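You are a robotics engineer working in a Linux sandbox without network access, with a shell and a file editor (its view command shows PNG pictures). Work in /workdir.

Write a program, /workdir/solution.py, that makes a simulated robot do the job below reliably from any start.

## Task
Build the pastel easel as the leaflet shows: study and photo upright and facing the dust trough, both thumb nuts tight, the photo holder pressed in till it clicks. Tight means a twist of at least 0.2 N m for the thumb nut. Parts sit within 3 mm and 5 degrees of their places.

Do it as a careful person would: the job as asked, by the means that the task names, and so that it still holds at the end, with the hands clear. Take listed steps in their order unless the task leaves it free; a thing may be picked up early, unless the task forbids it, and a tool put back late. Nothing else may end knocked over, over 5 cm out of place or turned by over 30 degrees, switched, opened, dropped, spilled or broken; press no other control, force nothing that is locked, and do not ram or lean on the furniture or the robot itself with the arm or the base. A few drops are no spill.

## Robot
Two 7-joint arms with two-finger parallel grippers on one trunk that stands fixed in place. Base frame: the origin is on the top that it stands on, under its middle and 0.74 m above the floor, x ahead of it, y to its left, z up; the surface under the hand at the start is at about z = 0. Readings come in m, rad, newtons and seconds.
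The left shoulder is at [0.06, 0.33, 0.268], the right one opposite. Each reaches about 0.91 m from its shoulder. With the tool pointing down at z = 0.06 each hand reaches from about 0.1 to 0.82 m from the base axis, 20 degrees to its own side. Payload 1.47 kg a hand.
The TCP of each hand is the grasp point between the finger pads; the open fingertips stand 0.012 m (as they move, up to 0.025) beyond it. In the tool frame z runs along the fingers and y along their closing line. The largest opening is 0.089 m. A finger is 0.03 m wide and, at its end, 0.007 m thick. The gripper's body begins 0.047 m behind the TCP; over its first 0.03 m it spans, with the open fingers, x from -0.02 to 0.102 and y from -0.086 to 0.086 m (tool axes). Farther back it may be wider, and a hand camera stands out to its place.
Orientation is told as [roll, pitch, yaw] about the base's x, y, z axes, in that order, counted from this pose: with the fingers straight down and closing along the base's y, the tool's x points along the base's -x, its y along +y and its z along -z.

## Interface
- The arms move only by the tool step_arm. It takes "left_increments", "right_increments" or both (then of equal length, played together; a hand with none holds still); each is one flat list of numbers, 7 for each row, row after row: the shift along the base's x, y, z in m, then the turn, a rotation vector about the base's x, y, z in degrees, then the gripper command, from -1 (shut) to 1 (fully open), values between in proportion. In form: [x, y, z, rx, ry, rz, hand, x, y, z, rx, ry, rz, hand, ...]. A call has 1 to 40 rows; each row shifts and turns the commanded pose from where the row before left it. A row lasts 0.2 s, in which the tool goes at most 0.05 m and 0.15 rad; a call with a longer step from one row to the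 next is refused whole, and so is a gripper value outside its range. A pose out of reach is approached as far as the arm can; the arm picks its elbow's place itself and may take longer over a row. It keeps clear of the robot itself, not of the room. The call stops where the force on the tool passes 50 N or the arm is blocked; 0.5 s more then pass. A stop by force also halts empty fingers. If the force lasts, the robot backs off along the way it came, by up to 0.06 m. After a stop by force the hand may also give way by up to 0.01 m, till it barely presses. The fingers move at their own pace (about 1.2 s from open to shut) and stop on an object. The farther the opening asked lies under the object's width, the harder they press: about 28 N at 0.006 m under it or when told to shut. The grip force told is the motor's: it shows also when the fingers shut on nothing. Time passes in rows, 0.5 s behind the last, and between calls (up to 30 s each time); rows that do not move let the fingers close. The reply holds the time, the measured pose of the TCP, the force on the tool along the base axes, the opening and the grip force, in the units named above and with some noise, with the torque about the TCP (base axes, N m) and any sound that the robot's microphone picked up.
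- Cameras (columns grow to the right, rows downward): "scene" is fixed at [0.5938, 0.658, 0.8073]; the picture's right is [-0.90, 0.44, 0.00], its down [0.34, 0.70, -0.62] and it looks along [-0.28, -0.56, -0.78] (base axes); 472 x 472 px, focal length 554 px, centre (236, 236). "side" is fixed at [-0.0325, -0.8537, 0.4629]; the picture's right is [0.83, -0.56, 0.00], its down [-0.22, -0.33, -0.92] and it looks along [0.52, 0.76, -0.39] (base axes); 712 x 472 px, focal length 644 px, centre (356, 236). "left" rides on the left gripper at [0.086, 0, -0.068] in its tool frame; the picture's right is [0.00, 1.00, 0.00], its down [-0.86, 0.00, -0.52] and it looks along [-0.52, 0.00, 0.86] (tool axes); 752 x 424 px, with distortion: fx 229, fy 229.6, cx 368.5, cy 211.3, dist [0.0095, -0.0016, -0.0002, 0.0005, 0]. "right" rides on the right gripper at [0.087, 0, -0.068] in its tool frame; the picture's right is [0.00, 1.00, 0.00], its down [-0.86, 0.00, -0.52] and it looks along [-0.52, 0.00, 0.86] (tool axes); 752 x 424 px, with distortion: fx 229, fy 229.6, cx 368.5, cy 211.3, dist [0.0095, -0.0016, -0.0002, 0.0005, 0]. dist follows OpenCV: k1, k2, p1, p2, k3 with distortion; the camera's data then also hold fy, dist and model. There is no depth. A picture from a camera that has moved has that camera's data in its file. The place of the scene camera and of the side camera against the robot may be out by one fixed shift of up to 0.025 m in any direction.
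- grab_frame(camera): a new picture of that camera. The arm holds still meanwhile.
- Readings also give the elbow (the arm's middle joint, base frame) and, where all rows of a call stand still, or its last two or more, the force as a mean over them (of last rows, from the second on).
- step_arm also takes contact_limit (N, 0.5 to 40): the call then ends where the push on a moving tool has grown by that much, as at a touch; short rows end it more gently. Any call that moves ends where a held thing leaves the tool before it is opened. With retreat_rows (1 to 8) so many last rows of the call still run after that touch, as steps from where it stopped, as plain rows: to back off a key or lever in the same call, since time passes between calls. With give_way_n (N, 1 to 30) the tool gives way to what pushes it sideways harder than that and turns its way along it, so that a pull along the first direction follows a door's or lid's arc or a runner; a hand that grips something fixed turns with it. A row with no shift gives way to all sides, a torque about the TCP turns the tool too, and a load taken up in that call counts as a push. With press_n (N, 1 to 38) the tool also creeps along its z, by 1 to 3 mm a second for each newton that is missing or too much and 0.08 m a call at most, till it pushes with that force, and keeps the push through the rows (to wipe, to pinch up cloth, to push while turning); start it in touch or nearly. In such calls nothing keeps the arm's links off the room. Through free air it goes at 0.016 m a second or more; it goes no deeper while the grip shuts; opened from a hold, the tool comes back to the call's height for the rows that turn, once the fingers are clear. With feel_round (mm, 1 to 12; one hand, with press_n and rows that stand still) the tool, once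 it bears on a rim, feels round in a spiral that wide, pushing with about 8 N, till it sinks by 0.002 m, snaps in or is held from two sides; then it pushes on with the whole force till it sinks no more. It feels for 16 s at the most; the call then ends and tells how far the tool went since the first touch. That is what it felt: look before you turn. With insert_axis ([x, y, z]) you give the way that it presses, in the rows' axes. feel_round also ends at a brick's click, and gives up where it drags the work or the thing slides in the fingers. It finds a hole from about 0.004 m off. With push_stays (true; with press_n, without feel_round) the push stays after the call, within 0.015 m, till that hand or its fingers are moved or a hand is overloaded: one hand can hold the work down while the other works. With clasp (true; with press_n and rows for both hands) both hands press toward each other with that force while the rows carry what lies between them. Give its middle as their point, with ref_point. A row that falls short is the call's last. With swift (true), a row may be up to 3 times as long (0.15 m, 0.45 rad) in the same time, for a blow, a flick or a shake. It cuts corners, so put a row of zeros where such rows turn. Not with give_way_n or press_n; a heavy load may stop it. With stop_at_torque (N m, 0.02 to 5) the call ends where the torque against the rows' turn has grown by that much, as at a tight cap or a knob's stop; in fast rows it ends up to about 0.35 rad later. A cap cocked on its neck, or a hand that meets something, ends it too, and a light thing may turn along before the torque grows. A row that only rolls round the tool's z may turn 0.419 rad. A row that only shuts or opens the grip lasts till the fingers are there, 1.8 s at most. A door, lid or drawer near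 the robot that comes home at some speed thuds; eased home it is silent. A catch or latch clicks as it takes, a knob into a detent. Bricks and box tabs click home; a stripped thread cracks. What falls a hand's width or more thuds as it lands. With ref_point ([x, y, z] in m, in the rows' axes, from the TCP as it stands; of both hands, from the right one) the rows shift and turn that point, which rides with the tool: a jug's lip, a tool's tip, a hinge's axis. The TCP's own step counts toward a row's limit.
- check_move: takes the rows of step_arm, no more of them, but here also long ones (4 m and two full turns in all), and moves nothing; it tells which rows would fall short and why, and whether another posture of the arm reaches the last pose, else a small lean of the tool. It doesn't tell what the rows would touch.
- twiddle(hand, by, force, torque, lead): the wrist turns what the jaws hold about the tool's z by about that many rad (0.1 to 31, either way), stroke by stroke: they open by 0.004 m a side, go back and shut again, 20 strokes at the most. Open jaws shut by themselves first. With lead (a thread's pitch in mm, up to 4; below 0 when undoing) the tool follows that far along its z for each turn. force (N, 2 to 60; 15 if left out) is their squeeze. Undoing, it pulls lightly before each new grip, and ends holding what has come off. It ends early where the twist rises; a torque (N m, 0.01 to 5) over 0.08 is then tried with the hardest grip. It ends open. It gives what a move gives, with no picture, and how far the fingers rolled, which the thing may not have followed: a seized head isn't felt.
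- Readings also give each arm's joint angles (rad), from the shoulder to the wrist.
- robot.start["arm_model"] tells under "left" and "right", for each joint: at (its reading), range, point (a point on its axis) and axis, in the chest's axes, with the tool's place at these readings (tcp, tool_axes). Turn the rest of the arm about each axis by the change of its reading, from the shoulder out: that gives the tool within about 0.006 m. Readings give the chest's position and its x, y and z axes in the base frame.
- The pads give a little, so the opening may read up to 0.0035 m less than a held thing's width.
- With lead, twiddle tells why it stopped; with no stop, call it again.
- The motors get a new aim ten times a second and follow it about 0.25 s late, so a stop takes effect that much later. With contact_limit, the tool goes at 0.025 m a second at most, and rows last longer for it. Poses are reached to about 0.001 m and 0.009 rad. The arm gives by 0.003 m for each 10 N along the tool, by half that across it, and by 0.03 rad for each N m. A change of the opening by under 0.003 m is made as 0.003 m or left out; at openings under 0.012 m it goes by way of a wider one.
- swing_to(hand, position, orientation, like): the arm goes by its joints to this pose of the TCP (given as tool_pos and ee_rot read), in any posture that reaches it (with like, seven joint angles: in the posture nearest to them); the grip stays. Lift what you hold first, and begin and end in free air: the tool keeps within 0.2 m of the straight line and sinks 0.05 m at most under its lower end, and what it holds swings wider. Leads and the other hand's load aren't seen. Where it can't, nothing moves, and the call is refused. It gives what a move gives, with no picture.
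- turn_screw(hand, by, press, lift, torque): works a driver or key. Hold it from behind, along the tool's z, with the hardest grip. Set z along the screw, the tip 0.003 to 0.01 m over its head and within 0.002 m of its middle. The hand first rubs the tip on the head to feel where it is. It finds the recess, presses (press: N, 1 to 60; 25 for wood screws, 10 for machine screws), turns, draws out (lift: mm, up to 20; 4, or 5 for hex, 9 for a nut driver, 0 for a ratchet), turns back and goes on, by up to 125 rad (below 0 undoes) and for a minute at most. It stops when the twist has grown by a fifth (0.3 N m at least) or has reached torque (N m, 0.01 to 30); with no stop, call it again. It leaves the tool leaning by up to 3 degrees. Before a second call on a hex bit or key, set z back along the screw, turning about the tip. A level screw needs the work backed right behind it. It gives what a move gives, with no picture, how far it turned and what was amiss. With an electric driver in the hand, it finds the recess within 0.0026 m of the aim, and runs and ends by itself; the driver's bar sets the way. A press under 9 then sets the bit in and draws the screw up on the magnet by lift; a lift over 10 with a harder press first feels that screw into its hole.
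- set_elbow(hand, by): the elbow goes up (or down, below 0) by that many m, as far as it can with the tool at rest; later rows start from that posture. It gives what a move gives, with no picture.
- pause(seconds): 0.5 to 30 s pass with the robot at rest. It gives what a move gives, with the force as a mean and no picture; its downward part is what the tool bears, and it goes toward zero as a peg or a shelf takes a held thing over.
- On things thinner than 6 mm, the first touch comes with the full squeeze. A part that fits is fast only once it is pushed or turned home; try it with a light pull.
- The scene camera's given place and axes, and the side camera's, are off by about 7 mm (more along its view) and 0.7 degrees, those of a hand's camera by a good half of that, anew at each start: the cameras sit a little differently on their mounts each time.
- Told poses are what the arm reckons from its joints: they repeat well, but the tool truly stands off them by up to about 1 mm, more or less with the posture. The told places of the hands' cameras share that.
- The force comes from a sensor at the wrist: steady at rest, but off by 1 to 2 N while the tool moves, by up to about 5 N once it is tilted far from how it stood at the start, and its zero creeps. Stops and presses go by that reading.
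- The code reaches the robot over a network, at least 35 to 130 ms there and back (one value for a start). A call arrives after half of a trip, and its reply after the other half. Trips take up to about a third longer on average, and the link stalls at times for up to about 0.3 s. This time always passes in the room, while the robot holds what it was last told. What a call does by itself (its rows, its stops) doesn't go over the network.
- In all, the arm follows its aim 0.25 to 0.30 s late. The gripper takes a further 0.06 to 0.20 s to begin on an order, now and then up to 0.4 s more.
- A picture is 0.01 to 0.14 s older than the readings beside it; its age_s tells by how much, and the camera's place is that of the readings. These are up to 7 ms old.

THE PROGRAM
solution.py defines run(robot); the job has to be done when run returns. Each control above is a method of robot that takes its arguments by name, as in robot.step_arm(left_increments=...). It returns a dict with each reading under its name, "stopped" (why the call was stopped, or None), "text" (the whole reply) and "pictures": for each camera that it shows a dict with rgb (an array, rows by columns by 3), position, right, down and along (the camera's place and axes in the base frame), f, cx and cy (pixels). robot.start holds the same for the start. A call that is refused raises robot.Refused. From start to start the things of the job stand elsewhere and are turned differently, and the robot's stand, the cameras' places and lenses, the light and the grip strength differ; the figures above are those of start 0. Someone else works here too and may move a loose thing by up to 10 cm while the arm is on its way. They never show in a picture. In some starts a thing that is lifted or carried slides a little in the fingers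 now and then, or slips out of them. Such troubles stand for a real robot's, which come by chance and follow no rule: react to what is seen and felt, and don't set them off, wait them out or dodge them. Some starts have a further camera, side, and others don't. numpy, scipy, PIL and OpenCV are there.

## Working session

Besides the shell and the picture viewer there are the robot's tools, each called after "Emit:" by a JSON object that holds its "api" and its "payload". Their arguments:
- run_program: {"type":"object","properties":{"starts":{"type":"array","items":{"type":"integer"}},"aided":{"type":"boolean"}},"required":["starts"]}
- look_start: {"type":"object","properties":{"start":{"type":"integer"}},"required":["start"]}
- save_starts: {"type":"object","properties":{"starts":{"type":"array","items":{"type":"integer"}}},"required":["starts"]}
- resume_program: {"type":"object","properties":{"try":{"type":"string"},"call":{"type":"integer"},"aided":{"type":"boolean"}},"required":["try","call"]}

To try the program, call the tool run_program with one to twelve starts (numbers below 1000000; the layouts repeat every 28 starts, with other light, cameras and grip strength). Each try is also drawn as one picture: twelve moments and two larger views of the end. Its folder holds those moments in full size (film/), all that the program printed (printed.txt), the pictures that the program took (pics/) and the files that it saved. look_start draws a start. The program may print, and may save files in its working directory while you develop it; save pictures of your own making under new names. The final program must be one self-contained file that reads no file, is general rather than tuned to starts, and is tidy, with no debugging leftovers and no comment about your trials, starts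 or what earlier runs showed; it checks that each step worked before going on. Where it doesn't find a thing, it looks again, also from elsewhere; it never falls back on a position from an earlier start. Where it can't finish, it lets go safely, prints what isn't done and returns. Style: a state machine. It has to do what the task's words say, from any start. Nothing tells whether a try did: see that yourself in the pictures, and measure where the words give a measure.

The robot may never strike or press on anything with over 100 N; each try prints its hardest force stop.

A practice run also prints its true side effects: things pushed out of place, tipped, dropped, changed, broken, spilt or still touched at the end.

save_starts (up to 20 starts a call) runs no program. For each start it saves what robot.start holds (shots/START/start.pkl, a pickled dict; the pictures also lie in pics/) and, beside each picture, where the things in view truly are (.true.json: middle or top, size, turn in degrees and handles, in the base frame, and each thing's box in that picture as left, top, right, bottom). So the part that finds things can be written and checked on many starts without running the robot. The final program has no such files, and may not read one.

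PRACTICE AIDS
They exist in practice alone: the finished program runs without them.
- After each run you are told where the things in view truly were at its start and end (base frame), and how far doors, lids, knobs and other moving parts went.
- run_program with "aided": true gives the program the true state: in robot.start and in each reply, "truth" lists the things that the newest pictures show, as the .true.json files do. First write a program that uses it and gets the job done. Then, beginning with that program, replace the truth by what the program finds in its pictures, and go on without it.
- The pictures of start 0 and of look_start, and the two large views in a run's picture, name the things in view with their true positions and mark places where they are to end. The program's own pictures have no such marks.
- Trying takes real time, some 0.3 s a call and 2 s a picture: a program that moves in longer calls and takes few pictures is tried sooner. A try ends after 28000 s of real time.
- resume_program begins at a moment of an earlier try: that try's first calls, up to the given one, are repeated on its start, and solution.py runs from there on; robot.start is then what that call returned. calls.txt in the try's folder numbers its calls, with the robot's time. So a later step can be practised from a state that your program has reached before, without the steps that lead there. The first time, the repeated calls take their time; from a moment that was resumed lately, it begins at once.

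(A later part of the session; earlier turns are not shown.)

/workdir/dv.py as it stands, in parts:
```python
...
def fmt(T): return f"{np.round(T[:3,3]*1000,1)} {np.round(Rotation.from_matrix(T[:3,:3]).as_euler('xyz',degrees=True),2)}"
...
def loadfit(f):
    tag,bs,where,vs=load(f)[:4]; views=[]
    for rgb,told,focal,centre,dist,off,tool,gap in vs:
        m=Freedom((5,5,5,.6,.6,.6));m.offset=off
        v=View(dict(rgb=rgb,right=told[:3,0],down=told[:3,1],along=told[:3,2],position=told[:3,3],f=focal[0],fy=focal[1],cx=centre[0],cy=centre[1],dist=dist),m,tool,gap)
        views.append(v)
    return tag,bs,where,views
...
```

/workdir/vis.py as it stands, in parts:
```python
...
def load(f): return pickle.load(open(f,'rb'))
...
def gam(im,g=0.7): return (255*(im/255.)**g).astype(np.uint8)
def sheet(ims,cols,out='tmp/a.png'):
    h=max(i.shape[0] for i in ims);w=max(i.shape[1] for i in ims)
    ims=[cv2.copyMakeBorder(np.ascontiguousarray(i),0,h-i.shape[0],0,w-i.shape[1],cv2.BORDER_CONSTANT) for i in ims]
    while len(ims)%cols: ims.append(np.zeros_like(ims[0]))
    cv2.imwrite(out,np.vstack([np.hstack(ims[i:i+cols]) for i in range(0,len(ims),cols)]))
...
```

Emit:
{"api": "run_program", "payload": {"starts": [0,1,3,5,6,7,8,9,13,16,19,20], "aided": true}}

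```text
start 0: the program ran to its end; ended at 557 s after 345 calls; force stops 0; side effects: easel clip on the floor; picture: runs/016_start0/film.png
truly, at the start (base frame, m): easel base middle [0.267, -0.001, 0.015], turned -135.0 degrees; grooved post middle [0.385, 0.362, 0.104], turned -90.0 degrees; hand rest fork middle [0.32, 0.362, 0.046], turned -90.0 degrees; grooved post middle [0.385, 0.302, 0.104], turned 90.0 degrees; hand rest fork middle [0.32, 0.312, 0.046], turned -90.0 degrees; mounted sunset study middle [0.456, 0.287, 0.066], turned -90.0 degrees; ledge rail middle [0.308, -0.234, 0.026], turned 22.0 degrees; top rail middle [0.329, -0.287, 0.019], turned 22.0 degrees; small photo card middle [0.406, 0.229, 0.044], turned -90.0 degrees; dust trough middle [0.351, -0.343, 0.023], turned 22.0 degrees; red hand rest stick middle [0.372, -0.396, 0.018], turned 22.0 degrees; thumb nut middle [0.315, 0.257, 0.033], turned -90.0 degrees; thumb nut middle [0.315, 0.207, 0.033], turned -90.0 degrees; photo holder middle [0.354, 0.438, 0.008], turned -12.0 degrees; grey batten rest middle [0.339, -0.313, 0.009], turned -68.0 degrees; grey parts stand middle [0.38, 0.287, 0.017], turned -90.0 degrees
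truly, at the end (base frame, m): easel base middle [0.267, -0.001, 0.015], turned -135.0 degrees; grooved post middle [0.364, 0.045, 0.108], turned -136.0 degrees; hand rest fork middle [0.139, -0.05, 0.05], turned 45.0 degrees; grooved post middle [0.219, -0.098, 0.108], turned 45.0 degrees; hand rest fork middle [0.318, 0.126, 0.05], turned -136.0 degrees; mounted sunset study middle [0.292, -0.027, 0.118], turned -135.0 degrees; ledge rail middle [0.292, -0.026, 0.044], turned 45.0 degrees; top rail middle [0.291, -0.026, 0.187], turned 45.0 degrees; small photo card middle [0.406, 0.229, 0.044], turned -90.0 degrees; dust trough middle [0.261, 0.005, 0.035], turned 45.0 degrees; red hand rest stick middle [0.229, 0.038, 0.081], turned -135.0 degrees; thumb nut middle [0.315, 0.257, 0.033], turned -90.0 degrees; thumb nut middle [0.315, 0.207, 0.033], turned -90.0 degrees; small yellow bottle middle [0.3, -0.52, 0.056], turned -75.0 degrees; small teal bottle middle [0.38, -0.52, 0.056], turned -105.0 degrees; red spray head middle [0.3, -0.595, 0.008], turned -90.0 degrees

start 1: the program ran to its end; ended at 262 s after 162 calls; force stops 0; side effects: easel panel is still touched; picture: runs/016_start1/film.png
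truly, at the start (base frame, m): easel base middle [0.313, -0.005, 0.015], turned -31.0 degrees; grooved post middle [0.402, 0.359, 0.104], turned -95.0 degrees; hand rest fork middle [0.337, 0.364, 0.046], turned -95.0 degrees; grooved post middle [0.397, 0.299, 0.104], turned 85.0 degrees; hand rest fork middle [0.333, 0.314, 0.046], turned -95.0 degrees; mounted sunset study middle [0.466, 0.278, 0.066], turned -95.0 degrees; ledge rail middle [0.317, -0.251, 0.026], turned 26.0 degrees; top rail middle [0.342, -0.303, 0.019], turned 26.0 degrees; small photo card middle [0.411, 0.224, 0.044], turned -95.0 degrees; dust trough middle [0.368, -0.357, 0.023], turned 26.0 degrees; red hand rest stick middle [0.393, -0.408, 0.018], turned 26.0 degrees; thumb nut middle [0.323, 0.26, 0.033], turned -95.0 degrees; thumb nut middle [0.319, 0.21, 0.033], turned -95.0 degrees; photo holder middle [0.282, 0.455, 0.008], turned 73.0 degrees; grey batten rest middle [0.354, -0.328, 0.009], turned -64.0 degrees; easel leaflet middle [0.649, -0.106, 0.133], turned -90.0 degrees
truly, at the end (base frame, m): easel base middle [0.313, -0.005, 0.015], turned -31.0 degrees; grooved post middle [0.419, -0.027, 0.108], turned 148.0 degrees; hand rest fork middle [0.337, 0.364, 0.046], turned -95.0 degrees; grooved post middle [0.244, 0.078, 0.108], turned -31.0 degrees; hand rest fork middle [0.333, 0.315, 0.046], turned -95.0 degrees; mounted sunset study middle [0.331, 0.027, 0.121], turned -31.0 degrees; ledge rail middle [0.331, 0.026, 0.044], turned 149.0 degrees; top rail middle [0.342, -0.303, 0.019], turned 26.0 degrees; small photo card middle [0.411, 0.224, 0.044], turned -95.0 degrees; dust trough middle [0.368, -0.357, 0.023], turned 26.0 degrees; red hand rest stick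 middle [0.393, -0.408, 0.018], turned 26.0 degrees; thumb nut middle [0.323, 0.26, 0.033], turned -95.0 degrees; thumb nut middle [0.319, 0.21, 0.033], turned -95.0 degrees; photo holder middle [0.282, 0.455, 0.008], turned 73.0 degrees; grey parts stand middle [0.391, 0.284, 0.017], turned -95.0 degrees; easel leaflet middle [0.649, -0.106, 0.133], turned -90.0 degrees

start 3: the program ran to its end; ended at 76 s after 40 calls; force stops 0; side effects: easel post0 is still touched; picture: runs/016_start3/film.png
truly, at the start (base frame, m): easel base middle [0.257, 0.056, 0.015], turned -6.0 degrees; grooved post middle [0.437, 0.487, 0.104], turned -101.0 degrees; hand rest fork middle [0.373, 0.499, 0.046], turned -101.0 degrees; grooved post middle [0.425, 0.428, 0.104], turned 79.0 degrees; hand rest fork middle [0.364, 0.45, 0.046], turned -101.0 degrees; mounted sunset study middle [0.492, 0.4, 0.066], turned -101.0 degrees; ledge rail middle [0.325, -0.101, 0.026], turned -5.0 degrees; top rail middle [0.32, -0.158, 0.019], turned -5.0 degrees; small photo card middle [0.432, 0.353, 0.044], turned -101.0 degrees; dust trough middle [0.32, -0.351, 0.011], turned 176.0 degrees; red hand rest stick middle [0.31, -0.275, 0.018], turned -5.0 degrees; thumb nut middle [0.348, 0.397, 0.033], turned -101.0 degrees; thumb nut middle [0.339, 0.348, 0.033], turned -101.0 degrees; photo holder middle [0.291, 0.245, 0.008], turned 46.0 degrees; grey batten rest middle [0.318, -0.186, 0.009], turned -95.0 degrees; grey parts stand middle [0.418, 0.414, 0.017], turned -101.0 degrees
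truly, at the end (base frame, m): easel base middle [0.257, 0.056, 0.015], turned -6.0 degrees; grooved post middle [0.183, 0.1, 0.124], turned -7.0 degrees; hand rest fork middle [0.373, 0.499, 0.046], turned -101.0 degrees; grooved post middle [0.425, 0.428, 0.104], turned 79.0 degrees; hand rest fork middle [0.364, 0.45, 0.046], turned -101.0 degrees; mounted sunset study middle [0.492, 0.4, 0.066], turned -101.0 degrees; ledge rail middle [0.325, -0.101, 0.026], turned -5.0 degrees; top rail middle [0.32, -0.158, 0.019], turned -5.0 degrees; small photo card middle [0.43, 0.355, 0.05], turned -101.0 degrees; dust trough middle [0.32, -0.351, 0.011], turned 176.0 degrees; red hand rest stick middle [0.31, -0.275, 0.018], turned -5.0 degrees; thumb nut middle [0.348, 0.397, 0.033], turned -101.0 degrees; thumb nut middle [0.339, 0.348, 0.033], turned -101.0 degrees; photo holder middle [0.291, 0.245, 0.008], turned 46.0 degrees; small yellow bottle middle [0.3, -0.42, 0.056], turned -75.0 degrees; red spray head middle [0.3, -0.495, 0.008], turned -90.0 degrees

start 5: the program ran to its end; ended at 217 s after 136 calls; force stops 1, the hardest at 71 N; side effects: easel fork0 is still touched; easel post1 is still touched; picture: runs/016_start5/film.png
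truly, at the start (base frame, m): easel base middle [0.225, -0.102, 0.015], turned 68.0 degrees; grooved post middle [0.377, 0.31, 0.104], turned -100.0 degrees; hand rest fork middle [0.313, 0.321, 0.046], turned -100.0 degrees; grooved post middle [0.367, 0.251, 0.104], turned 80.0 degrees; hand rest fork middle [0.305, 0.272, 0.046], turned -100.0 degrees; mounted sunset study middle [0.434, 0.225, 0.066], turned -100.0 degrees; ledge rail middle [0.431, -0.356, 0.026], turned -26.0 degrees; top rail middle [0.405, -0.407, 0.019], turned -26.0 degrees; small photo card middle [0.376, 0.176, 0.044], turned -100.0 degrees; dust trough middle [0.379, -0.461, 0.023], turned -26.0 degrees; red hand rest stick middle [0.354, -0.512, 0.018], turned -26.0 degrees; thumb nut middle [0.291, 0.219, 0.033], turned -100.0 degrees; thumb nut middle [0.282, 0.169, 0.033], turned -100.0 degrees; photo holder middle [0.516, 0.106, 0.008], turned -121.0 degrees; grey batten rest middle [0.393, -0.432, 0.009], turned -116.0 degrees; grey parts stand middle [0.36, 0.237, 0.017], turned -100.0 degrees
truly, at the end (base frame, m): easel base middle [0.223, -0.105, 0.015], turned 67.0 degrees; grooved post middle [0.231, 0.003, 0.108], turned -113.0 degrees; hand rest fork middle [0.415, 0.083, 0.18], turned 165.0 degrees; grooved post middle [0.394, 0.086, 0.106], turned 56.0 degrees; hand rest fork middle [0.337, 0.167, 0.046], turned -120.0 degrees; mounted sunset study middle [0.44, 0.075, 0.066], turned -121.0 degrees; ledge rail middle [0.431, -0.356, 0.026], turned -26.0 degrees; top rail middle [0.405, -0.407, 0.019], turned -26.0 degrees; small photo card middle [0.366, 0.05, 0.046], turned -121.0 degrees; dust trough middle [0.231, -0.108, 0.035], turned 67.0 degrees; red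 hand rest stick middle [0.354, -0.512, 0.018], turned -26.0 degrees; thumb nut middle [0.305, 0.122, 0.033], turned -121.0 degrees; thumb nut middle [0.279, 0.079, 0.033], turned -121.0 degrees; photo holder middle [0.516, 0.106, 0.008], turned -121.0 degrees; grey parts stand middle [0.376, 0.115, 0.017], turned -121.0 degrees; small yellow bottle middle [0.299, -0.62, 0.056], turned -75.0 degrees

start 6: the program ran to its end; ended at 289 s after 192 calls; force stops 0; side effects: easel panel is still touched; picture: runs/016_start6/film.png
truly, at the start (base frame, m): easel base middle [0.293, 0.033, 0.015], turned -17.0 degrees; grooved post middle [0.271, 0.374, 0.104], turned -80.0 degrees; hand rest fork middle [0.207, 0.363, 0.046], turned -80.0 degrees; grooved post middle [0.281, 0.315, 0.104], turned 93.0 degrees; hand rest fork middle [0.215, 0.314, 0.046], turned -80.0 degrees; mounted sunset study middle [0.353, 0.312, 0.066], turned -80.0 degrees; ledge rail middle [0.334, -0.161, 0.026], turned 19.0 degrees; top rail middle [0.352, -0.214, 0.019], turned 19.0 degrees; small photo card middle [0.314, 0.246, 0.044], turned -80.0 degrees; dust trough middle [0.372, -0.271, 0.023], turned 19.0 degrees; red hand rest stick middle [0.391, -0.325, 0.018], turned 19.0 degrees; thumb nut middle [0.22, 0.259, 0.033], turned -80.0 degrees; thumb nut middle [0.228, 0.209, 0.033], turned -80.0 degrees; photo holder middle [0.408, 0.493, 0.008], turned 157.0 degrees; small red bottle middle [0.46, -0.47, 0.056], turned -90.0 degrees; easel leaflet middle [0.631, 0.099, 0.133], turned -93.0 degrees
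truly, at the end (base frame, m): easel base middle [0.293, 0.033, 0.015], turned -17.0 degrees; grooved post middle [0.206, 0.097, 0.108], turned -17.0 degrees; hand rest fork middle [0.207, 0.363, 0.046], turned -80.0 degrees; grooved post middle [0.401, 0.036, 0.108], turned 162.0 degrees; hand rest fork middle [0.215, 0.314, 0.046], turned -80.0 degrees; mounted sunset study middle [0.284, 0.066, 0.208], turned -17.0 degrees; ledge rail middle [0.303, 0.067, 0.044], turned -17.0 degrees; top rail middle [0.352, -0.214, 0.019], turned 19.0 degrees; small photo card middle [0.314, 0.246, 0.044], turned -80.0 degrees; dust trough middle [0.372, -0.271, 0.023], turned 19.0 degrees; red hand rest stick middle [0.391, -0.325, 0.018], turned 19.0 degrees; thumb nut middle [0.22, 0.258, 0.033], turned -80.0 degrees; thumb nut middle [0.228, 0.209, 0.033], turned -80.0 degrees; photo holder middle [0.408, 0.493, 0.008], turned 157.0 degrees; small yellow bottle middle [0.3, -0.47, 0.056], turned -75.0 degrees; grey parts stand middle [0.279, 0.299, 0.017], turned -80.0 degrees

start 7: the program crashed; ended at 403 s after 248 calls; force stops 0; side effects: easel trough is still touched; picture: runs/016_start7/film.png
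truly, at the start (base frame, m): easel base middle [0.354, 0.005, 0.015], turned -85.0 degrees; grooved post middle [0.397, 0.363, 0.104], turned -89.0 degrees; hand rest fork middle [0.332, 0.361, 0.046], turned -89.0 degrees; grooved post middle [0.398, 0.303, 0.104], turned 91.0 degrees; hand rest fork middle [0.333, 0.311, 0.046], turned -89.0 degrees; mounted sunset study middle [0.469, 0.289, 0.066], turned -89.0 degrees; ledge rail middle [0.364, -0.225, 0.025], turned -14.0 degrees; top rail middle [0.409, -0.307, 0.019], turned -21.0 degrees; small photo card middle [0.42, 0.23, 0.044], turned -89.0 degrees; dust trough middle [0.388, -0.363, 0.023], turned -21.0 degrees; red hand rest stick middle [0.367, -0.416, 0.018], turned -21.0 degrees; thumb nut middle [0.329, 0.256, 0.033], turned -89.0 degrees; thumb nut middle [0.33, 0.206, 0.033], turned -89.0 degrees; photo holder middle [0.489, 0.059, 0.008], turned 7.0 degrees; grey batten rest middle [0.399, -0.333, 0.009], turned -111.0 degrees; easel leaflet middle [0.639, 0.01, 0.133], turned -88.0 degrees
truly, at the end (base frame, m): easel base middle [0.354, 0.005, 0.015], turned -85.0 degrees; grooved post middle [0.381, 0.109, 0.108], turned -85.0 degrees; hand rest fork middle [0.332, 0.361, 0.046], turned -89.0 degrees; grooved post middle [0.397, -0.094, 0.108], turned 95.0 degrees; hand rest fork middle [0.333, 0.311, 0.046], turned -89.0 degrees; mounted sunset study middle [0.389, 0.007, 0.118], turned -85.0 degrees; ledge rail middle [0.389, 0.007, 0.044], turned 95.0 degrees; top rail middle [0.389, 0.007, 0.187], turned 95.0 degrees; small photo card middle [0.42, 0.23, 0.044], turned -89.0 degrees; dust trough middle [0.344, 0.002, 0.075], turned 94.0 degrees; red hand rest stick middle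 [0.367, -0.416, 0.018], turned -21.0 degrees; thumb nut middle [0.329, 0.256, 0.033], turned -89.0 degrees; thumb nut middle [0.33, 0.206, 0.033], turned -89.0 degrees; photo holder middle [0.39, 0.007, 0.2], turned -86.0 degrees; easel leaflet middle [0.639, 0.01, 0.133], turned -88.0 degrees; grey parts stand middle [0.393, 0.288, 0.017], turned -89.0 degrees
Traceback (most recent call last):
  File "solution.py", line 7, in run
    job.run()
    ~~~~~~~^^
  File "/workdir/easel.py", line 1002, in run
    state = getattr(self, state.name.lower())()
  File "/workdir/easel.py", line 1244, in aim
    self.refine(self.easel(0.25), [view], [part])
                ~~~~~~~~~~^^^^^^
  File "/workdir/easel.py", line 1152, in easel
    where = self.where[name]
            ~~~~~~~~~~^^^^^^
KeyError: 'holder'

start 8: the program crashed; ended at 421 s after 253 calls; force stops 0; side effects: easel trough is still touched; picture: runs/016_start8/film.png
truly, at the start (base frame, m): easel base middle [0.314, 0.001, 0.015], turned -48.0 degrees; grooved post middle [0.346, 0.4, 0.104], turned -109.0 degrees; hand rest fork middle [0.284, 0.421, 0.046], turned -109.0 degrees; grooved post middle [0.327, 0.344, 0.104], turned 71.0 degrees; hand rest fork middle [0.268, 0.374, 0.046], turned -109.0 degrees; mounted sunset study middle [0.389, 0.307, 0.066], turned -109.0 degrees; ledge rail middle [0.466, -0.225, 0.026], turned -6.0 degrees; top rail middle [0.46, -0.282, 0.019], turned -6.0 degrees; small photo card middle [0.323, 0.268, 0.044], turned -109.0 degrees; dust trough middle [0.455, -0.341, 0.023], turned -6.0 degrees; red hand rest stick middle [0.449, -0.398, 0.018], turned -6.0 degrees; thumb nut middle [0.246, 0.323, 0.033], turned -109.0 degrees; thumb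 nut middle [0.23, 0.276, 0.033], turned -109.0 degrees; photo holder middle [0.522, 0.171, 0.008], turned -114.0 degrees; easel leaflet middle [0.635, 0.092, 0.133], turned -95.0 degrees; grey parts stand middle [0.317, 0.331, 0.017], turned -109.0 degrees
truly, at the end (base frame, m): easel base middle [0.314, 0.001, 0.015], turned -48.0 degrees; grooved post middle [0.272, 0.101, 0.108], turned -47.0 degrees; hand rest fork middle [0.284, 0.421, 0.046], turned -109.0 degrees; grooved post middle [0.409, -0.051, 0.108], turned 132.0 degrees; hand rest fork middle [0.268, 0.374, 0.046], turned -109.0 degrees; mounted sunset study middle [0.341, 0.025, 0.118], turned -48.0 degrees; ledge rail middle [0.341, 0.024, 0.044], turned -48.0 degrees; top rail middle [0.341, 0.025, 0.187], turned -48.0 degrees; small photo card middle [0.323, 0.268, 0.044], turned -109.0 degrees; dust trough middle [0.308, -0.005, 0.071], turned 132.0 degrees; red hand rest stick middle [0.449, -0.398, 0.018], turned -6.0 degrees; thumb nut middle [0.246, 0.323, 0.033], turned -109.0 degrees; thumb nut middle [0.23, 0.276, 0.033], turned -109.0 degrees; photo holder middle [0.342, 0.025, 0.2], turned -48.0 degrees; grey batten rest middle [0.458, -0.31, 0.009], turned -96.0 degrees; easel leaflet middle [0.635, 0.092, 0.133], turned -95.0 degrees
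Traceback (most recent call last):
  File "solution.py", line 7, in run
    job.run()
    ~~~~~~~^^
  File "/workdir/easel.py", line 1002, in run
    state = getattr(self, state.name.lower())()
  File "/workdir/easel.py", line 1244, in aim
    self.refine(self.easel(0.25), [view], [part])
                ~~~~~~~~~~^^^^^^
  File "/workdir/easel.py", line 1152, in easel
    where = self.where[name]
            ~~~~~~~~~~^^^^^^
KeyError: 'holder'

start 9: the program ran to its end; ended at 249 s after 156 calls; force stops 0; side effects: easel panel is still touched; picture: runs/016_start9/film.png
truly, at the start (base frame, m): easel base middle [0.323, -0.074, 0.015], turned 150.0 degrees; grooved post middle [0.375, 0.302, 0.104], turned -94.0 degrees; hand rest fork middle [0.31, 0.307, 0.046], turned -94.0 degrees; grooved post middle [0.37, 0.243, 0.104], turned 86.0 degrees; hand rest fork middle [0.306, 0.258, 0.046], turned -94.0 degrees; mounted sunset study middle [0.439, 0.222, 0.066], turned -94.0 degrees; ledge rail middle [0.349, -0.308, 0.026], turned 21.0 degrees; top rail middle [0.37, -0.361, 0.019], turned 21.0 degrees; small photo card middle [0.385, 0.168, 0.044], turned -94.0 degrees; dust trough middle [0.391, -0.417, 0.023], turned 21.0 degrees; red hand rest stick middle [0.412, -0.47, 0.018], turned 21.0 degrees; thumb nut middle [0.297, 0.203, 0.033], turned -94.0 degrees; thumb nut middle [0.293, 0.153, 0.033], turned -94.0 degrees; photo holder middle [0.228, 0.125, 0.008], turned -143.0 degrees; grey batten rest middle [0.38, -0.387, 0.009], turned -69.0 degrees; small red bottle middle [0.46, -0.57, 0.056], turned -90.0 degrees
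truly, at the end (base frame, m): easel base middle [0.323, -0.074, 0.015], turned 150.0 degrees; grooved post middle [0.394, -0.155, 0.108], turned 150.0 degrees; hand rest fork middle [0.31, 0.307, 0.046], turned -94.0 degrees; grooved post middle [0.213, -0.05, 0.109], turned -30.0 degrees; hand rest fork middle [0.306, 0.258, 0.046], turned -94.0 degrees; mounted sunset study middle [0.303, -0.102, 0.221], turned 150.0 degrees; ledge rail middle [0.307, -0.104, 0.044], turned -30.0 degrees; top rail middle [0.37, -0.361, 0.019], turned 21.0 degrees; small photo card middle [0.385, 0.168, 0.044], turned -94.0 degrees; dust trough middle [0.391, -0.417, 0.023], turned 21.0 degrees; red hand rest stick middle [0.412, -0.47, 0.018], turned 21.0 degrees; thumb nut middle [0.297, 0.203, 0.033], turned -94.0 degrees; thumb nut middle [0.293, 0.153, 0.033], turned -94.0 degrees; photo holder middle [0.228, 0.125, 0.008], turned -143.0 degrees; small yellow bottle middle [0.3, -0.57, 0.056], turned -75.0 degrees; small teal bottle middle [0.38, -0.57, 0.056], turned -105.0 degrees

start 13: the program crashed; ended at 426 s after 257 calls; force stops 0; side effects: easel fork0 is still touched; picture: runs/016_start13/film.png
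truly, at the start (base frame, m): easel base middle [0.27, 0.088, 0.015], turned -142.0 degrees; grooved post middle [0.329, 0.494, 0.104], turned -97.0 degrees; hand rest fork middle [0.264, 0.501, 0.046], turned -97.0 degrees; grooved post middle [0.322, 0.434, 0.104], turned 83.0 degrees; hand rest fork middle [0.258, 0.451, 0.046], turned -97.0 degrees; mounted sunset study middle [0.39, 0.411, 0.066], turned -97.0 degrees; ledge rail middle [0.395, -0.104, 0.026], turned 0.0 degrees; top rail middle [0.395, -0.161, 0.019], turned 0.0 degrees; small photo card middle [0.334, 0.359, 0.044], turned -97.0 degrees; dust trough middle [0.394, -0.343, 0.011], turned -6.0 degrees; red hand rest stick middle [0.394, -0.279, 0.018], turned 0.0 degrees; thumb nut middle [0.247, 0.397, 0.033], turned -97.0 degrees; thumb nut middle [0.241, 0.348, 0.033], turned -97.0 degrees; photo holder middle [0.515, 0.289, 0.008], turned 177.0 degrees; grey batten rest middle [0.394, -0.189, 0.009], turned -90.0 degrees; easel leaflet middle [0.643, 0.1, 0.133], turned -90.0 degrees
truly, at the end (base frame, m): easel base middle [0.27, 0.088, 0.015], turned -142.0 degrees; grooved post middle [0.371, 0.123, 0.108], turned -142.0 degrees; hand rest fork middle [0.138, 0.054, 0.097], turned 38.0 degrees; grooved post middle [0.211, -0.002, 0.108], turned 38.0 degrees; hand rest fork middle [0.258, 0.451, 0.046], turned -97.0 degrees; mounted sunset study middle [0.291, 0.06, 0.118], turned -142.0 degrees; ledge rail middle [0.291, 0.061, 0.044], turned 38.0 degrees; top rail middle [0.291, 0.061, 0.187], turned 38.0 degrees; small photo card middle [0.334, 0.359, 0.044], turned -97.0 degrees; dust trough middle [0.394, -0.343, 0.011], turned -6.0 degrees; red hand rest stick middle [0.394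, -0.279, 0.018], turned 0.0 degrees; thumb nut middle [0.247, 0.397, 0.033], turned -97.0 degrees; thumb nut middle [0.241, 0.348, 0.033], turned -97.0 degrees; photo holder middle [0.291, 0.061, 0.2], turned -141.0 degrees; small yellow bottle middle [0.3, -0.42, 0.056], turned -75.0 degrees; red spray head middle [0.3, -0.495, 0.008], turned -90.0 degrees
Traceback (most recent call last):
  File "solution.py", line 7, in run
    job.run()
    ~~~~~~~^^
  File "/workdir/easel.py", line 1002, in run
    state = getattr(self, state.name.lower())()
  File "/workdir/easel.py", line 1244, in aim
    self.refine(self.easel(0.25), [view], [part])
                ~~~~~~~~~~^^^^^^
  File "/workdir/easel.py", line 1152, in easel
    where = self.where[name]
            ~~~~~~~~~~^^^^^^
KeyError: 'holder'

start 16: the program ran to its end; ended at 557 s after 346 calls; force stops 0; side effects: none; picture: runs/016_start16/film.png
truly, at the start (base frame, m): easel base middle [0.269, 0.085, 0.015], turned 19.0 degrees; grooved post middle [0.3, 0.454, 0.104], turned -91.0 degrees; hand rest fork middle [0.235, 0.455, 0.046], turned -91.0 degrees; grooved post middle [0.299, 0.394, 0.104], turned 89.0 degrees; hand rest fork middle [0.234, 0.405, 0.046], turned -91.0 degrees; mounted sunset study middle [0.369, 0.377, 0.066], turned -91.0 degrees; ledge rail middle [0.344, -0.099, 0.014], turned 174.0 degrees; top rail middle [0.425, -0.241, 0.019], turned 13.0 degrees; small photo card middle [0.318, 0.32, 0.044], turned -91.0 degrees; dust trough middle [0.438, -0.299, 0.023], turned 13.0 degrees; red hand rest stick middle [0.45, -0.355, 0.018], turned 13.0 degrees; thumb nut middle [0.228, 0.351, 0.033], turned -91.0 degrees; thumb nut middle [0.227, 0.301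, 0.033], turned -91.0 degrees; photo holder middle [0.187, 0.456, 0.008], turned -84.0 degrees; easel leaflet middle [0.566, 0.1, 0.133], turned -86.0 degrees; grey batten rest middle [0.431, -0.268, 0.009], turned -77.0 degrees
truly, at the end (base frame, m): easel base middle [0.269, 0.084, 0.015], turned 19.0 degrees; grooved post middle [0.161, 0.084, 0.108], turned 19.0 degrees; hand rest fork middle [0.405, 0.073, 0.05], turned 19.0 degrees; grooved post middle [0.354, 0.151, 0.108], turned -161.0 degrees; hand rest fork middle [0.169, -0.008, 0.05], turned -162.0 degrees; mounted sunset study middle [0.258, 0.118, 0.118], turned 19.0 degrees; ledge rail middle [0.257, 0.118, 0.044], turned 19.0 degrees; top rail middle [0.257, 0.118, 0.187], turned -161.0 degrees; small photo card middle [0.318, 0.32, 0.044], turned -91.0 degrees; dust trough middle [0.272, 0.076, 0.035], turned 19.0 degrees; red hand rest stick middle [0.288, 0.033, 0.081], turned 19.0 degrees; thumb nut middle [0.228, 0.351, 0.033], turned -91.0 degrees; thumb nut middle [0.227, 0.301, 0.033], turned -91.0 degrees; photo holder middle [0.187, 0.456, 0.008], turned -84.0 degrees; small yellow bottle middle [0.25, -0.47, 0.056], turned -75.0 degrees; small teal bottle middle [0.33, -0.47, 0.056], turned -105.0 degrees

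start 19: the program ran to its end; ended at 520 s after 328 calls; force stops 1, the hardest at 52 N; side effects: easel fork0 is still touched; picture: runs/016_start19/film.png
truly, at the start (base frame, m): easel base middle [0.28, 0.0, 0.015], turned 153.0 degrees; grooved post middle [0.397, 0.391, 0.104], turned -110.0 degrees; hand rest fork middle [0.336, 0.413, 0.046], turned -110.0 degrees; grooved post middle [0.377, 0.334, 0.104], turned 70.0 degrees; hand rest fork middle [0.319, 0.366, 0.046], turned -110.0 degrees; mounted sunset study middle [0.438, 0.296, 0.066], turned -110.0 degrees; ledge rail middle [0.393, -0.215, 0.026], turned -18.0 degrees; top rail middle [0.375, -0.27, 0.019], turned -18.0 degrees; small photo card middle [0.372, 0.259, 0.044], turned -110.0 degrees; dust trough middle [0.356, -0.326, 0.023], turned -18.0 degrees; red hand rest stick middle [0.338, -0.381, 0.018], turned -18.0 degrees; thumb nut middle [0.296, 0.316, 0.033], turned -110.0 degrees; thumb nut middle [0.279, 0.269, 0.033], turned -110.0 degrees; photo holder middle [0.516, 0.026, 0.008], turned -119.0 degrees; grey parts stand middle [0.367, 0.322, 0.017], turned -110.0 degrees; easel leaflet middle [0.643, 0.0, 0.133], turned -90.0 degrees
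truly, at the end (base frame, m): easel base middle [0.28, 0.0, 0.015], turned 153.0 degrees; grooved post middle [0.355, -0.077, 0.108], turned 153.0 degrees; hand rest fork middle [0.418, -0.003, 0.061], turned 154.0 degrees; grooved post middle [0.173, 0.014, 0.108], turned -27.0 degrees; hand rest fork middle [0.319, 0.366, 0.046], turned -110.0 degrees; mounted sunset study middle [0.265, -0.031, 0.118], turned 154.0 degrees; ledge rail middle [0.264, -0.031, 0.044], turned -26.0 degrees; top rail middle [0.265, -0.031, 0.187], turned 153.0 degrees; small photo card middle [0.265, -0.031, 0.231], turned 154.0 degrees; dust trough middle [0.356, -0.324, 0.023], turned -18.0 degrees; red hand rest stick middle [0.338, -0.381, 0.018], turned -18.0 degrees; thumb nut middle [0.296, 0.316, 0.033], turned -110.0 degrees; thumb nut middle [0.279, 0.269, 0.033], turned -110.0 degrees; photo holder middle [0.264, -0.031, 0.2], turned -26.0 degrees; easel leaflet middle [0.643, 0.0, 0.133], turned -90.0 degrees; grey batten rest middle [0.366, -0.296, 0.009], turned -108.0 degrees

start 20: the program ran to its end; ended at 295 s after 186 calls; force stops 0; side effects: easel panel is still touched; picture: runs/016_start20/film.png
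truly, at the start (base frame, m): easel base middle [0.264, -0.12, 0.015], turned -179.0 degrees; grooved post middle [0.386, 0.283, 0.104], turned -90.0 degrees; hand rest fork middle [0.321, 0.284, 0.046], turned -90.0 degrees; grooved post middle [0.385, 0.223, 0.104], turned 90.0 degrees; hand rest fork middle [0.32, 0.234, 0.046], turned -90.0 degrees; mounted sunset study middle [0.456, 0.208, 0.066], turned -90.0 degrees; ledge rail middle [0.43, -0.252, 0.014], turned 4.0 degrees; top rail middle [0.279, -0.4, 0.019], turned -29.0 degrees; small photo card middle [0.406, 0.15, 0.044], turned -90.0 degrees; dust trough middle [0.25, -0.452, 0.023], turned -29.0 degrees; red hand rest stick middle [0.223, -0.502, 0.018], turned -29.0 degrees; thumb nut middle [0.315, 0.179, 0.033], turned -90.0 degrees; thumb nut middle [0.315, 0.129, 0.033], turned -90.0 degrees; photo holder middle [0.38, 0.056, 0.008], turned 39.0 degrees; easel leaflet middle [0.643, -0.08, 0.133], turned -89.0 degrees; grey parts stand middle [0.38, 0.208, 0.017], turned -90.0 degrees
truly, at the end (base frame, m): easel base middle [0.264, -0.12, 0.015], turned -179.0 degrees; grooved post middle [0.367, -0.152, 0.108], turned -179.0 degrees; hand rest fork middle [0.321, 0.284, 0.046], turned -90.0 degrees; grooved post middle [0.162, -0.157, 0.108], turned 1.0 degrees; hand rest fork middle [0.321, 0.234, 0.046], turned -90.0 degrees; mounted sunset study middle [0.264, -0.154, 0.121], turned -179.0 degrees; ledge rail middle [0.266, -0.155, 0.044], turned 1.0 degrees; top rail middle [0.279, -0.4, 0.019], turned -29.0 degrees; small photo card middle [0.406, 0.15, 0.044], turned -90.0 degrees; dust trough middle [0.25, -0.452, 0.023], turned -29.0 degrees; red hand rest stick middle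 [0.223, -0.502, 0.018], turned -29.0 degrees; thumb nut middle [0.315, 0.179, 0.033], turned -90.0 degrees; thumb nut middle [0.315, 0.129, 0.033], turned -90.0 degrees; photo holder middle [0.38, 0.056, 0.008], turned 39.0 degrees; small yellow bottle middle [0.3, -0.62, 0.056], turned -75.0 degrees; grey batten rest middle [0.266, -0.424, 0.009], turned -119.0 degrees
```

```bash
cd /workdir && for s in 0 1 3 5 6 7 8 9 13 16 19 20; do echo "--- $s"; grep -h "SETBACK\|STOPPED\|HEARD\|DROPPED\|BANNED\|UNWIND\|searched\|still held" runs/016_start$s/log.txt | cut -c1-170; done
```

```text
--- 0
[331]    HEARD ['heard: thud']
[343] searched [ 350.9 -582.7 -732. ] [90.  0. 47.]
[344] SETBACK PLAN there is no way to hold the holder
[361] DROPPED photo holder [0.363, -0.594, -0.732] 47.0 90 hand (np.float64(0.3505), np.float64(0.5325), np.float64(0.0808))
--- 1
[262] SETBACK INSERT the study jams
[262] still held
--- 3
[76] SETBACK AIM the arm fell short
[76] still held
--- 5
[104] BANNED
[112] BANNED
[119] BANNED
[119] SETBACK PLAN there is no way to hold the post 2
[134] DROPPED grooved post [0.232, 0.006, 0.108] -112.0 0 hand (np.float64(0.3678), np.float64(0.2507), np.float64(0.2125))
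[134] DROPPED grooved post [0.367, 0.251, 0.104] 80.0 0 hand (np.float64(0.3678), np.float64(0.2507), np.float64(0.2125))
[212]    STOPPED stopped in row 19 (left hand): the force on the tool passed its limit at 71 N (the readings are from after the stop); the commanded pose is now the measu
[217] SETBACK AIM stopped in row 19 (left hand): the force on the tool passed its limit at 71 N (the readings are from after the stop); the commanded pose is now the meas
[217] still held
--- 6
[289] SETBACK INSERT the study jams
[289] still held
--- 7
[347]    HEARD ['heard: snap']
[354] SETBACK RELEASE the arm fell short
[368] DROPPED photo holder [0.39, 0.007, 0.2] -86.0 2 hand (np.float64(0.4455), np.float64(0.0108), np.float64(0.2512))
--- 8
[364]    HEARD ['heard: snap']
[371] SETBACK RELEASE the arm fell short
[385] DROPPED photo holder [0.342, 0.025, 0.2] -48.0 3 hand (np.float64(0.3826), np.float64(0.0659), np.float64(0.2541))
--- 9
[249] SETBACK INSERT the study jams
[249] still held
--- 13
[358]    HEARD ['heard: snap']
[364] SETBACK RELEASE the arm fell short
[377] DROPPED photo holder [0.291, 0.061, 0.2] -141.0 1 hand (np.float64(0.3212), np.float64(0.0252), np.float64(0.2584))
[392] SETBACK APPROACH the arm fell short
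[396] DROPPED dust trough [0.394, -0.343, 0.011] -6.0 0 hand (np.float64(0.3953), np.float64(-0.3587), np.float64(0.0891))
--- 16
[326] UNWIND
[329] SETBACK APPROACH there is no way to the pose
[340] DROPPED photo holder [0.187, 0.456, 0.008] -84.0 90 hand (np.float64(0.3594), np.float64(0.3291), np.float64(0.3386))
--- 19
[356]    HEARD ['heard: snap']
[362]    STOPPED stopped in row 9 (left hand): the force on the tool passed its limit at 52 N (the readings are from after the stop); the commanded pose is now the measur
[439] SETBACK GRASP the trough is not between the fingers
[453] DROPPED dust trough [0.356, -0.324, 0.023] -18.0 0 hand (np.float64(0.3602), np.float64(-0.312), np.float64(0.047))
[520] SETBACK INSERT the fork 1 jams
[520] still held
--- 20
[100] BANNED
[108] BANNED
[114] BANNED
[295] SETBACK INSERT the study jams
[295] still held
```

```bash
cd /workdir && ./lg 016 0 "PLAN holder" | sed -n '1,/DROPPED/p' | cut -c1-150; echo ---- 3; ./lg 016 3 "GRASP post 1" | cut -c1-150; tail -4 runs/016_start3/calls.txt; echo ---- 7; ./lg 016 7 "PRESS holder" | sed -n '1,/SETBACK/p'| cut -c1-150;  echo ---- 19; ./lg 016 19 "PRESS holder" | sed -n '1,/STOPPED/p'| cut -c1-150
```

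```text
[301] == PLAN holder call 190
[301] plan holder 0.08 left 0 0
[301] == APPROACH holder call 190
[317]   fit 33 
       holder  sup 0.82 n 164 off [ 0.2  0.2  0.1  0.8 -1.1  0.1] err [ 0.2 -0.2  0.1] yaw 0.1 tilt 90.8/90
[317] == GRASP holder call 198
[324] shut 0.0318 [0.2 0.1 1.1] 28.0
[326] lift None 0.0318 [-0.3  0.1 -0.2]
[326] == SET_DOWN holder call 204
[331]    touch [0.2 0.5 0.1] [ 0.  -0.1 -0.1] [ 0.1 -0.1  0.5] [-0.02  0.02  0.  ] 0.0318
[331]    HEARD ['heard: thud']
[333] == PLAN holder call 209
[333] plan holder 1.86 left 1 1
[333] == APPROACH holder call 209
[343]   fit 34 
       holder  sup 0.06 n 128 off [ 0.9 -0.4 -0.  -0.2  0.  -1.2] err [1121.9  245.6  740. ] yaw -60.2 tilt 89.8/90
[343] == SEARCH holder call 215
[343] searched [ 350.9 -582.7 -732. ] [90.  0. 47.]
[343] == PLAN holder call 215
[344] SETBACK PLAN there is no way to hold the holder
[344] == RECOVER holder call 216
[361]   fit 35
[361] DROPPED photo holder [0.363, -0.594, -0.732] 47.0 90 hand (np.float64(0.3505), np.float64(0.5325), np.float64(0.0808))
---- 3
[57] == GRASP post 1 call 31
[64] shut 0.0279 [0. 0. 0.] 27.3
[66] lift None 0.0279 [ 0.   0.2 -0.7]
[66] == AIM post 1 call 37
[76] SETBACK AIM the arm fell short
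[76] == RECOVER post 1 call 40
[76] still held
37 65.5 s step_arm
38 65.6 s check_move
39 74.3 s step_arm
40 75.9 s step_arm
---- 7
[338] == PRESS holder call 210
[339]    aim 0.0 0.0 [ 0.2  0.7 13.5] [ 0.  -0.1 -0. ] [-0.5  1.2 -1.1] [-0.08  0.07  0.18] 0.032
[342]    touch [0.  0.3 3.7] [ 0. -0. -0.] [-0.8  1.9 -0.6] [-0.09  0.06  0.22] 0.032
[344]    touch [0.  0.  1.9] [ 0.  -0.1  0.1] [-0.6  1.8  0. ] [-0.07  0.1   0.19] 0.032
[347]    free [ 0.6 -0.3 -0.9] [-0.4 -0.3 -0.2] [-0.8  3.8 14.8] [-0.02  0.39  0.16] 0.032
[347]    HEARD ['heard: snap']
[349]    free [ 0.5  0.2 -5.7] [-0.3 -0.4 -0.1] [-1.8  4.1 20.8] [-0.11  0.56  0.13] 0.032
[350]    free [-0.1 -0.  -6. ] [ 0.2 -0.1  0.1] [-1.1  3.9 23.6] [-0.26  0.51  0.11] 0.032
[351]    free [ 0.1  0.3 -6. ] [ 0.  -0.1 -0.2] [-1.6  4.6 28. ] [-0.19  0.59  0.19] 0.032
[351]   fit 38 
      *holder  sup 0.69 n  49 off [-0.  0. -0. -0. -0.  0.] err [ 1.2  0.4 -6.6] yaw 0.2 tilt 0.1/2 
      *holder  sup 0.69 n  49 off [-0.  -0.   0.1 -0.  -0.4  0. ] err [ 1.2  0.5 -6.7] yaw 0.2 tilt 0.4/2
[351] == RELEASE holder call 218
[354] SETBACK RELEASE the arm fell short
---- 19
[348] == PRESS holder call 210
[349]    aim 0.0 0.0 [ 0.1 -0.4 13.6] [-0.4  0.  -0.1] [ 0.1 -0.7  0.1] [ 0.05  0.01 -0.06] 0.0321
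[351]    touch [ 0.1 -0.2  9.5] [-0.4  0.   0. ] [-0.3 -0.4 -0.2] [ 0.02 -0.01  0.  ] 0.0321
[353]    touch [ 0.6 -0.1  7.6] [-0.2 -0.  -0.1] [-0.2 -1.1 -1. ] [ 0.03  0.02 -0.05] 0.0321
[356]    touch [ 0.8 -0.3  5.1] [-0.3 -0.3 -0.3] [ 0.2 -0.4 -0.2] [-0.07  0.09 -0.09] 0.0321
[356]    HEARD ['heard: snap']
[359]    free [ 2.9 -0.4  0.8] [-0.9 -0.3  0.2] [-2.5  1.1 17.9] [-0.29  0.25 -0.09] 0.0321
[362]    free [ 2.8 -0.2  0.6] [-0.6 -0.5 -0.3] [-3.6  1.7 36.6] [-0.44  0.5  -0.09] 0.0321
[362]    STOPPED stopped in row 9 (left hand): the force on the tool passed its limit at 52 N (the readings are from after the stop); the commanded po
```

View /workdir/runs/016_start3/film.png

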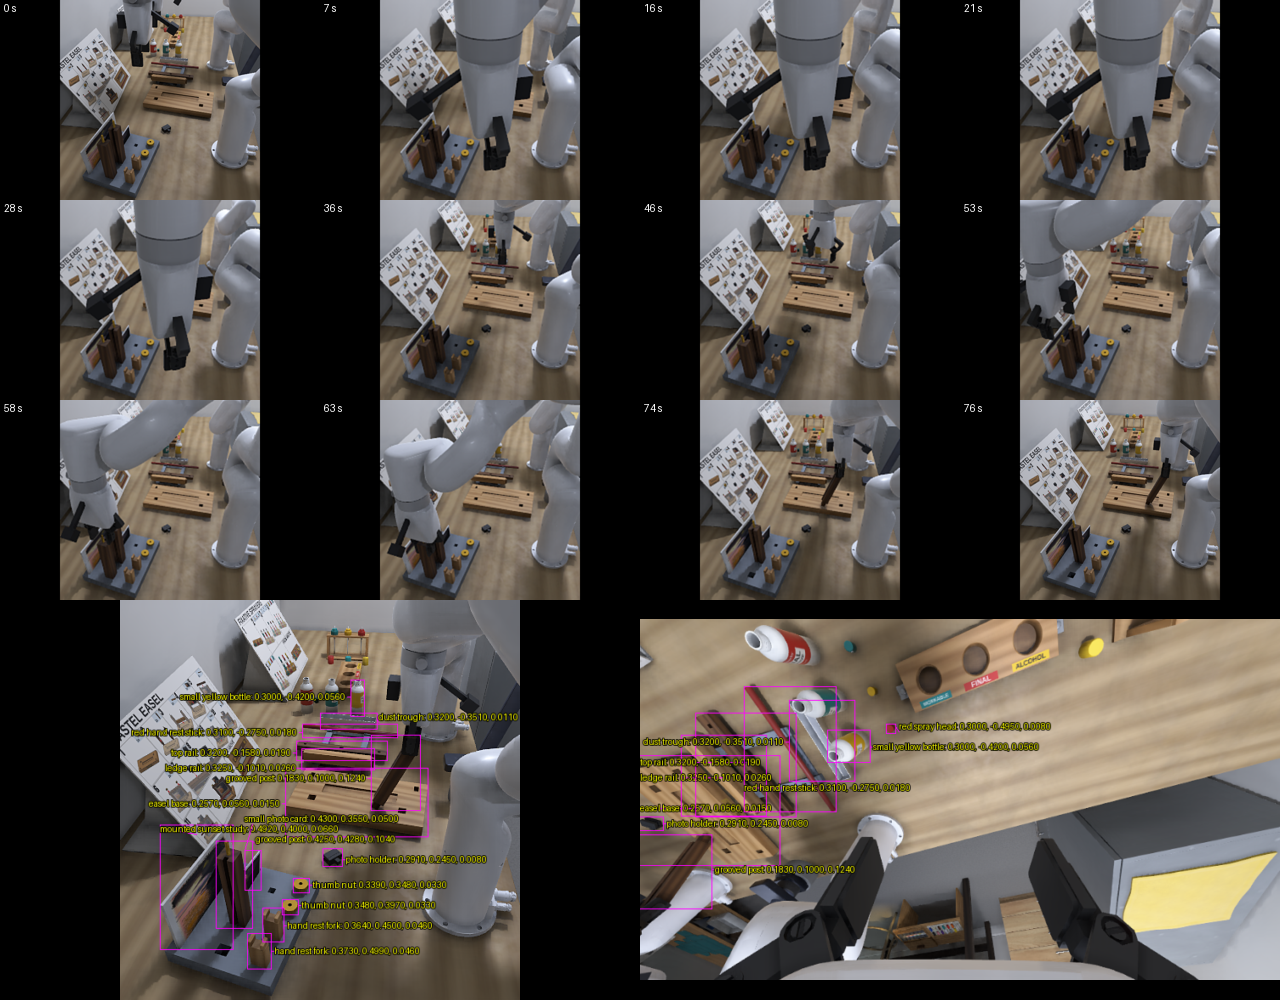

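```bash
cd /workdir && sed -n 196,216p runs/016_start0/calls.txt; ls runs/016_start0/film; python - <<'EOF'
from dev import *
from dv import *
ims=[]
for k in (33,34):
    n,b,w,vs=loadfit(f'runs/016_start0/fits/{k:03d}.pkl')
    for v in vs: ims.append(gam(v.rgb[::-1,::-1,::-1].astype(np.uint8)));print(fmt(v.tool))
sheet(ims,2)
for f in ('0204_SET_DOWN','0209_PLAN'):
    d=pickle.load(open(f'runs/016_start0/states/{f}.pkl','rb'));print(fmt(d['arms']['left'][4]),d['arms']['left'][3],fmt(d['where'].get('holder',np.eye(4))))
EOF
```

```text
196 313.3 s check_move
197 317.1 s step_arm
198 317.2 s grab_frame
199 317.3 s check_move
200 318.9 s step_arm
201 319.8 s step_arm
202 322.6 s step_arm
203 324.0 s step_arm
204 326.0 s step_arm
205 326.2 s check_move
206 328.6 s step_arm
207 330.9 s step_arm
208 332.1 s step_arm
209 333.4 s step_arm
210 333.7 s check_move
211 338.1 s step_arm
212 338.2 s grab_frame
213 338.3 s check_move
214 343.1 s step_arm
215 343.2 s grab_frame
216 344.2 s set_elbow
00_0s.png
01_35s.png
02_67s.png
03_85s.png
04_116s.png
05_154s.png
06_199s.png
07_253s.png
08_317s.png
09_378s.png
10_471s.png
11_557s.png
[353.6 437.2 116.5] [179.89   0.11 -12.18]
[354.  437.2  76.7] [-179.77    0.29   77.73]
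[355.  554.5 119.7] [-179.77    0.    -11.78]
[350.5 532.5  80.8] [180.   -44.58  78.01]
[353.8 437.9  57. ] [178.91  -0.79  78.16] Load(name='holder', where=array([[ 0.   ,  0.   , -1.   ,  0.017],
       [ 1.   ,  0.   , -0.   ,  0.   ],
       [ 0.   , -1.   , -0.   ,  0.019],
       [ 0.   ,  0.   ,  0.   ,  1.   ]]), width=0.0318) [0. 0. 0.] [0. 0. 0.]
[354.9 554.8  87.3] [-179.97   -0.02   77.97] None [358.4 571.1   8. ] [ 90.   0. -12.]
```

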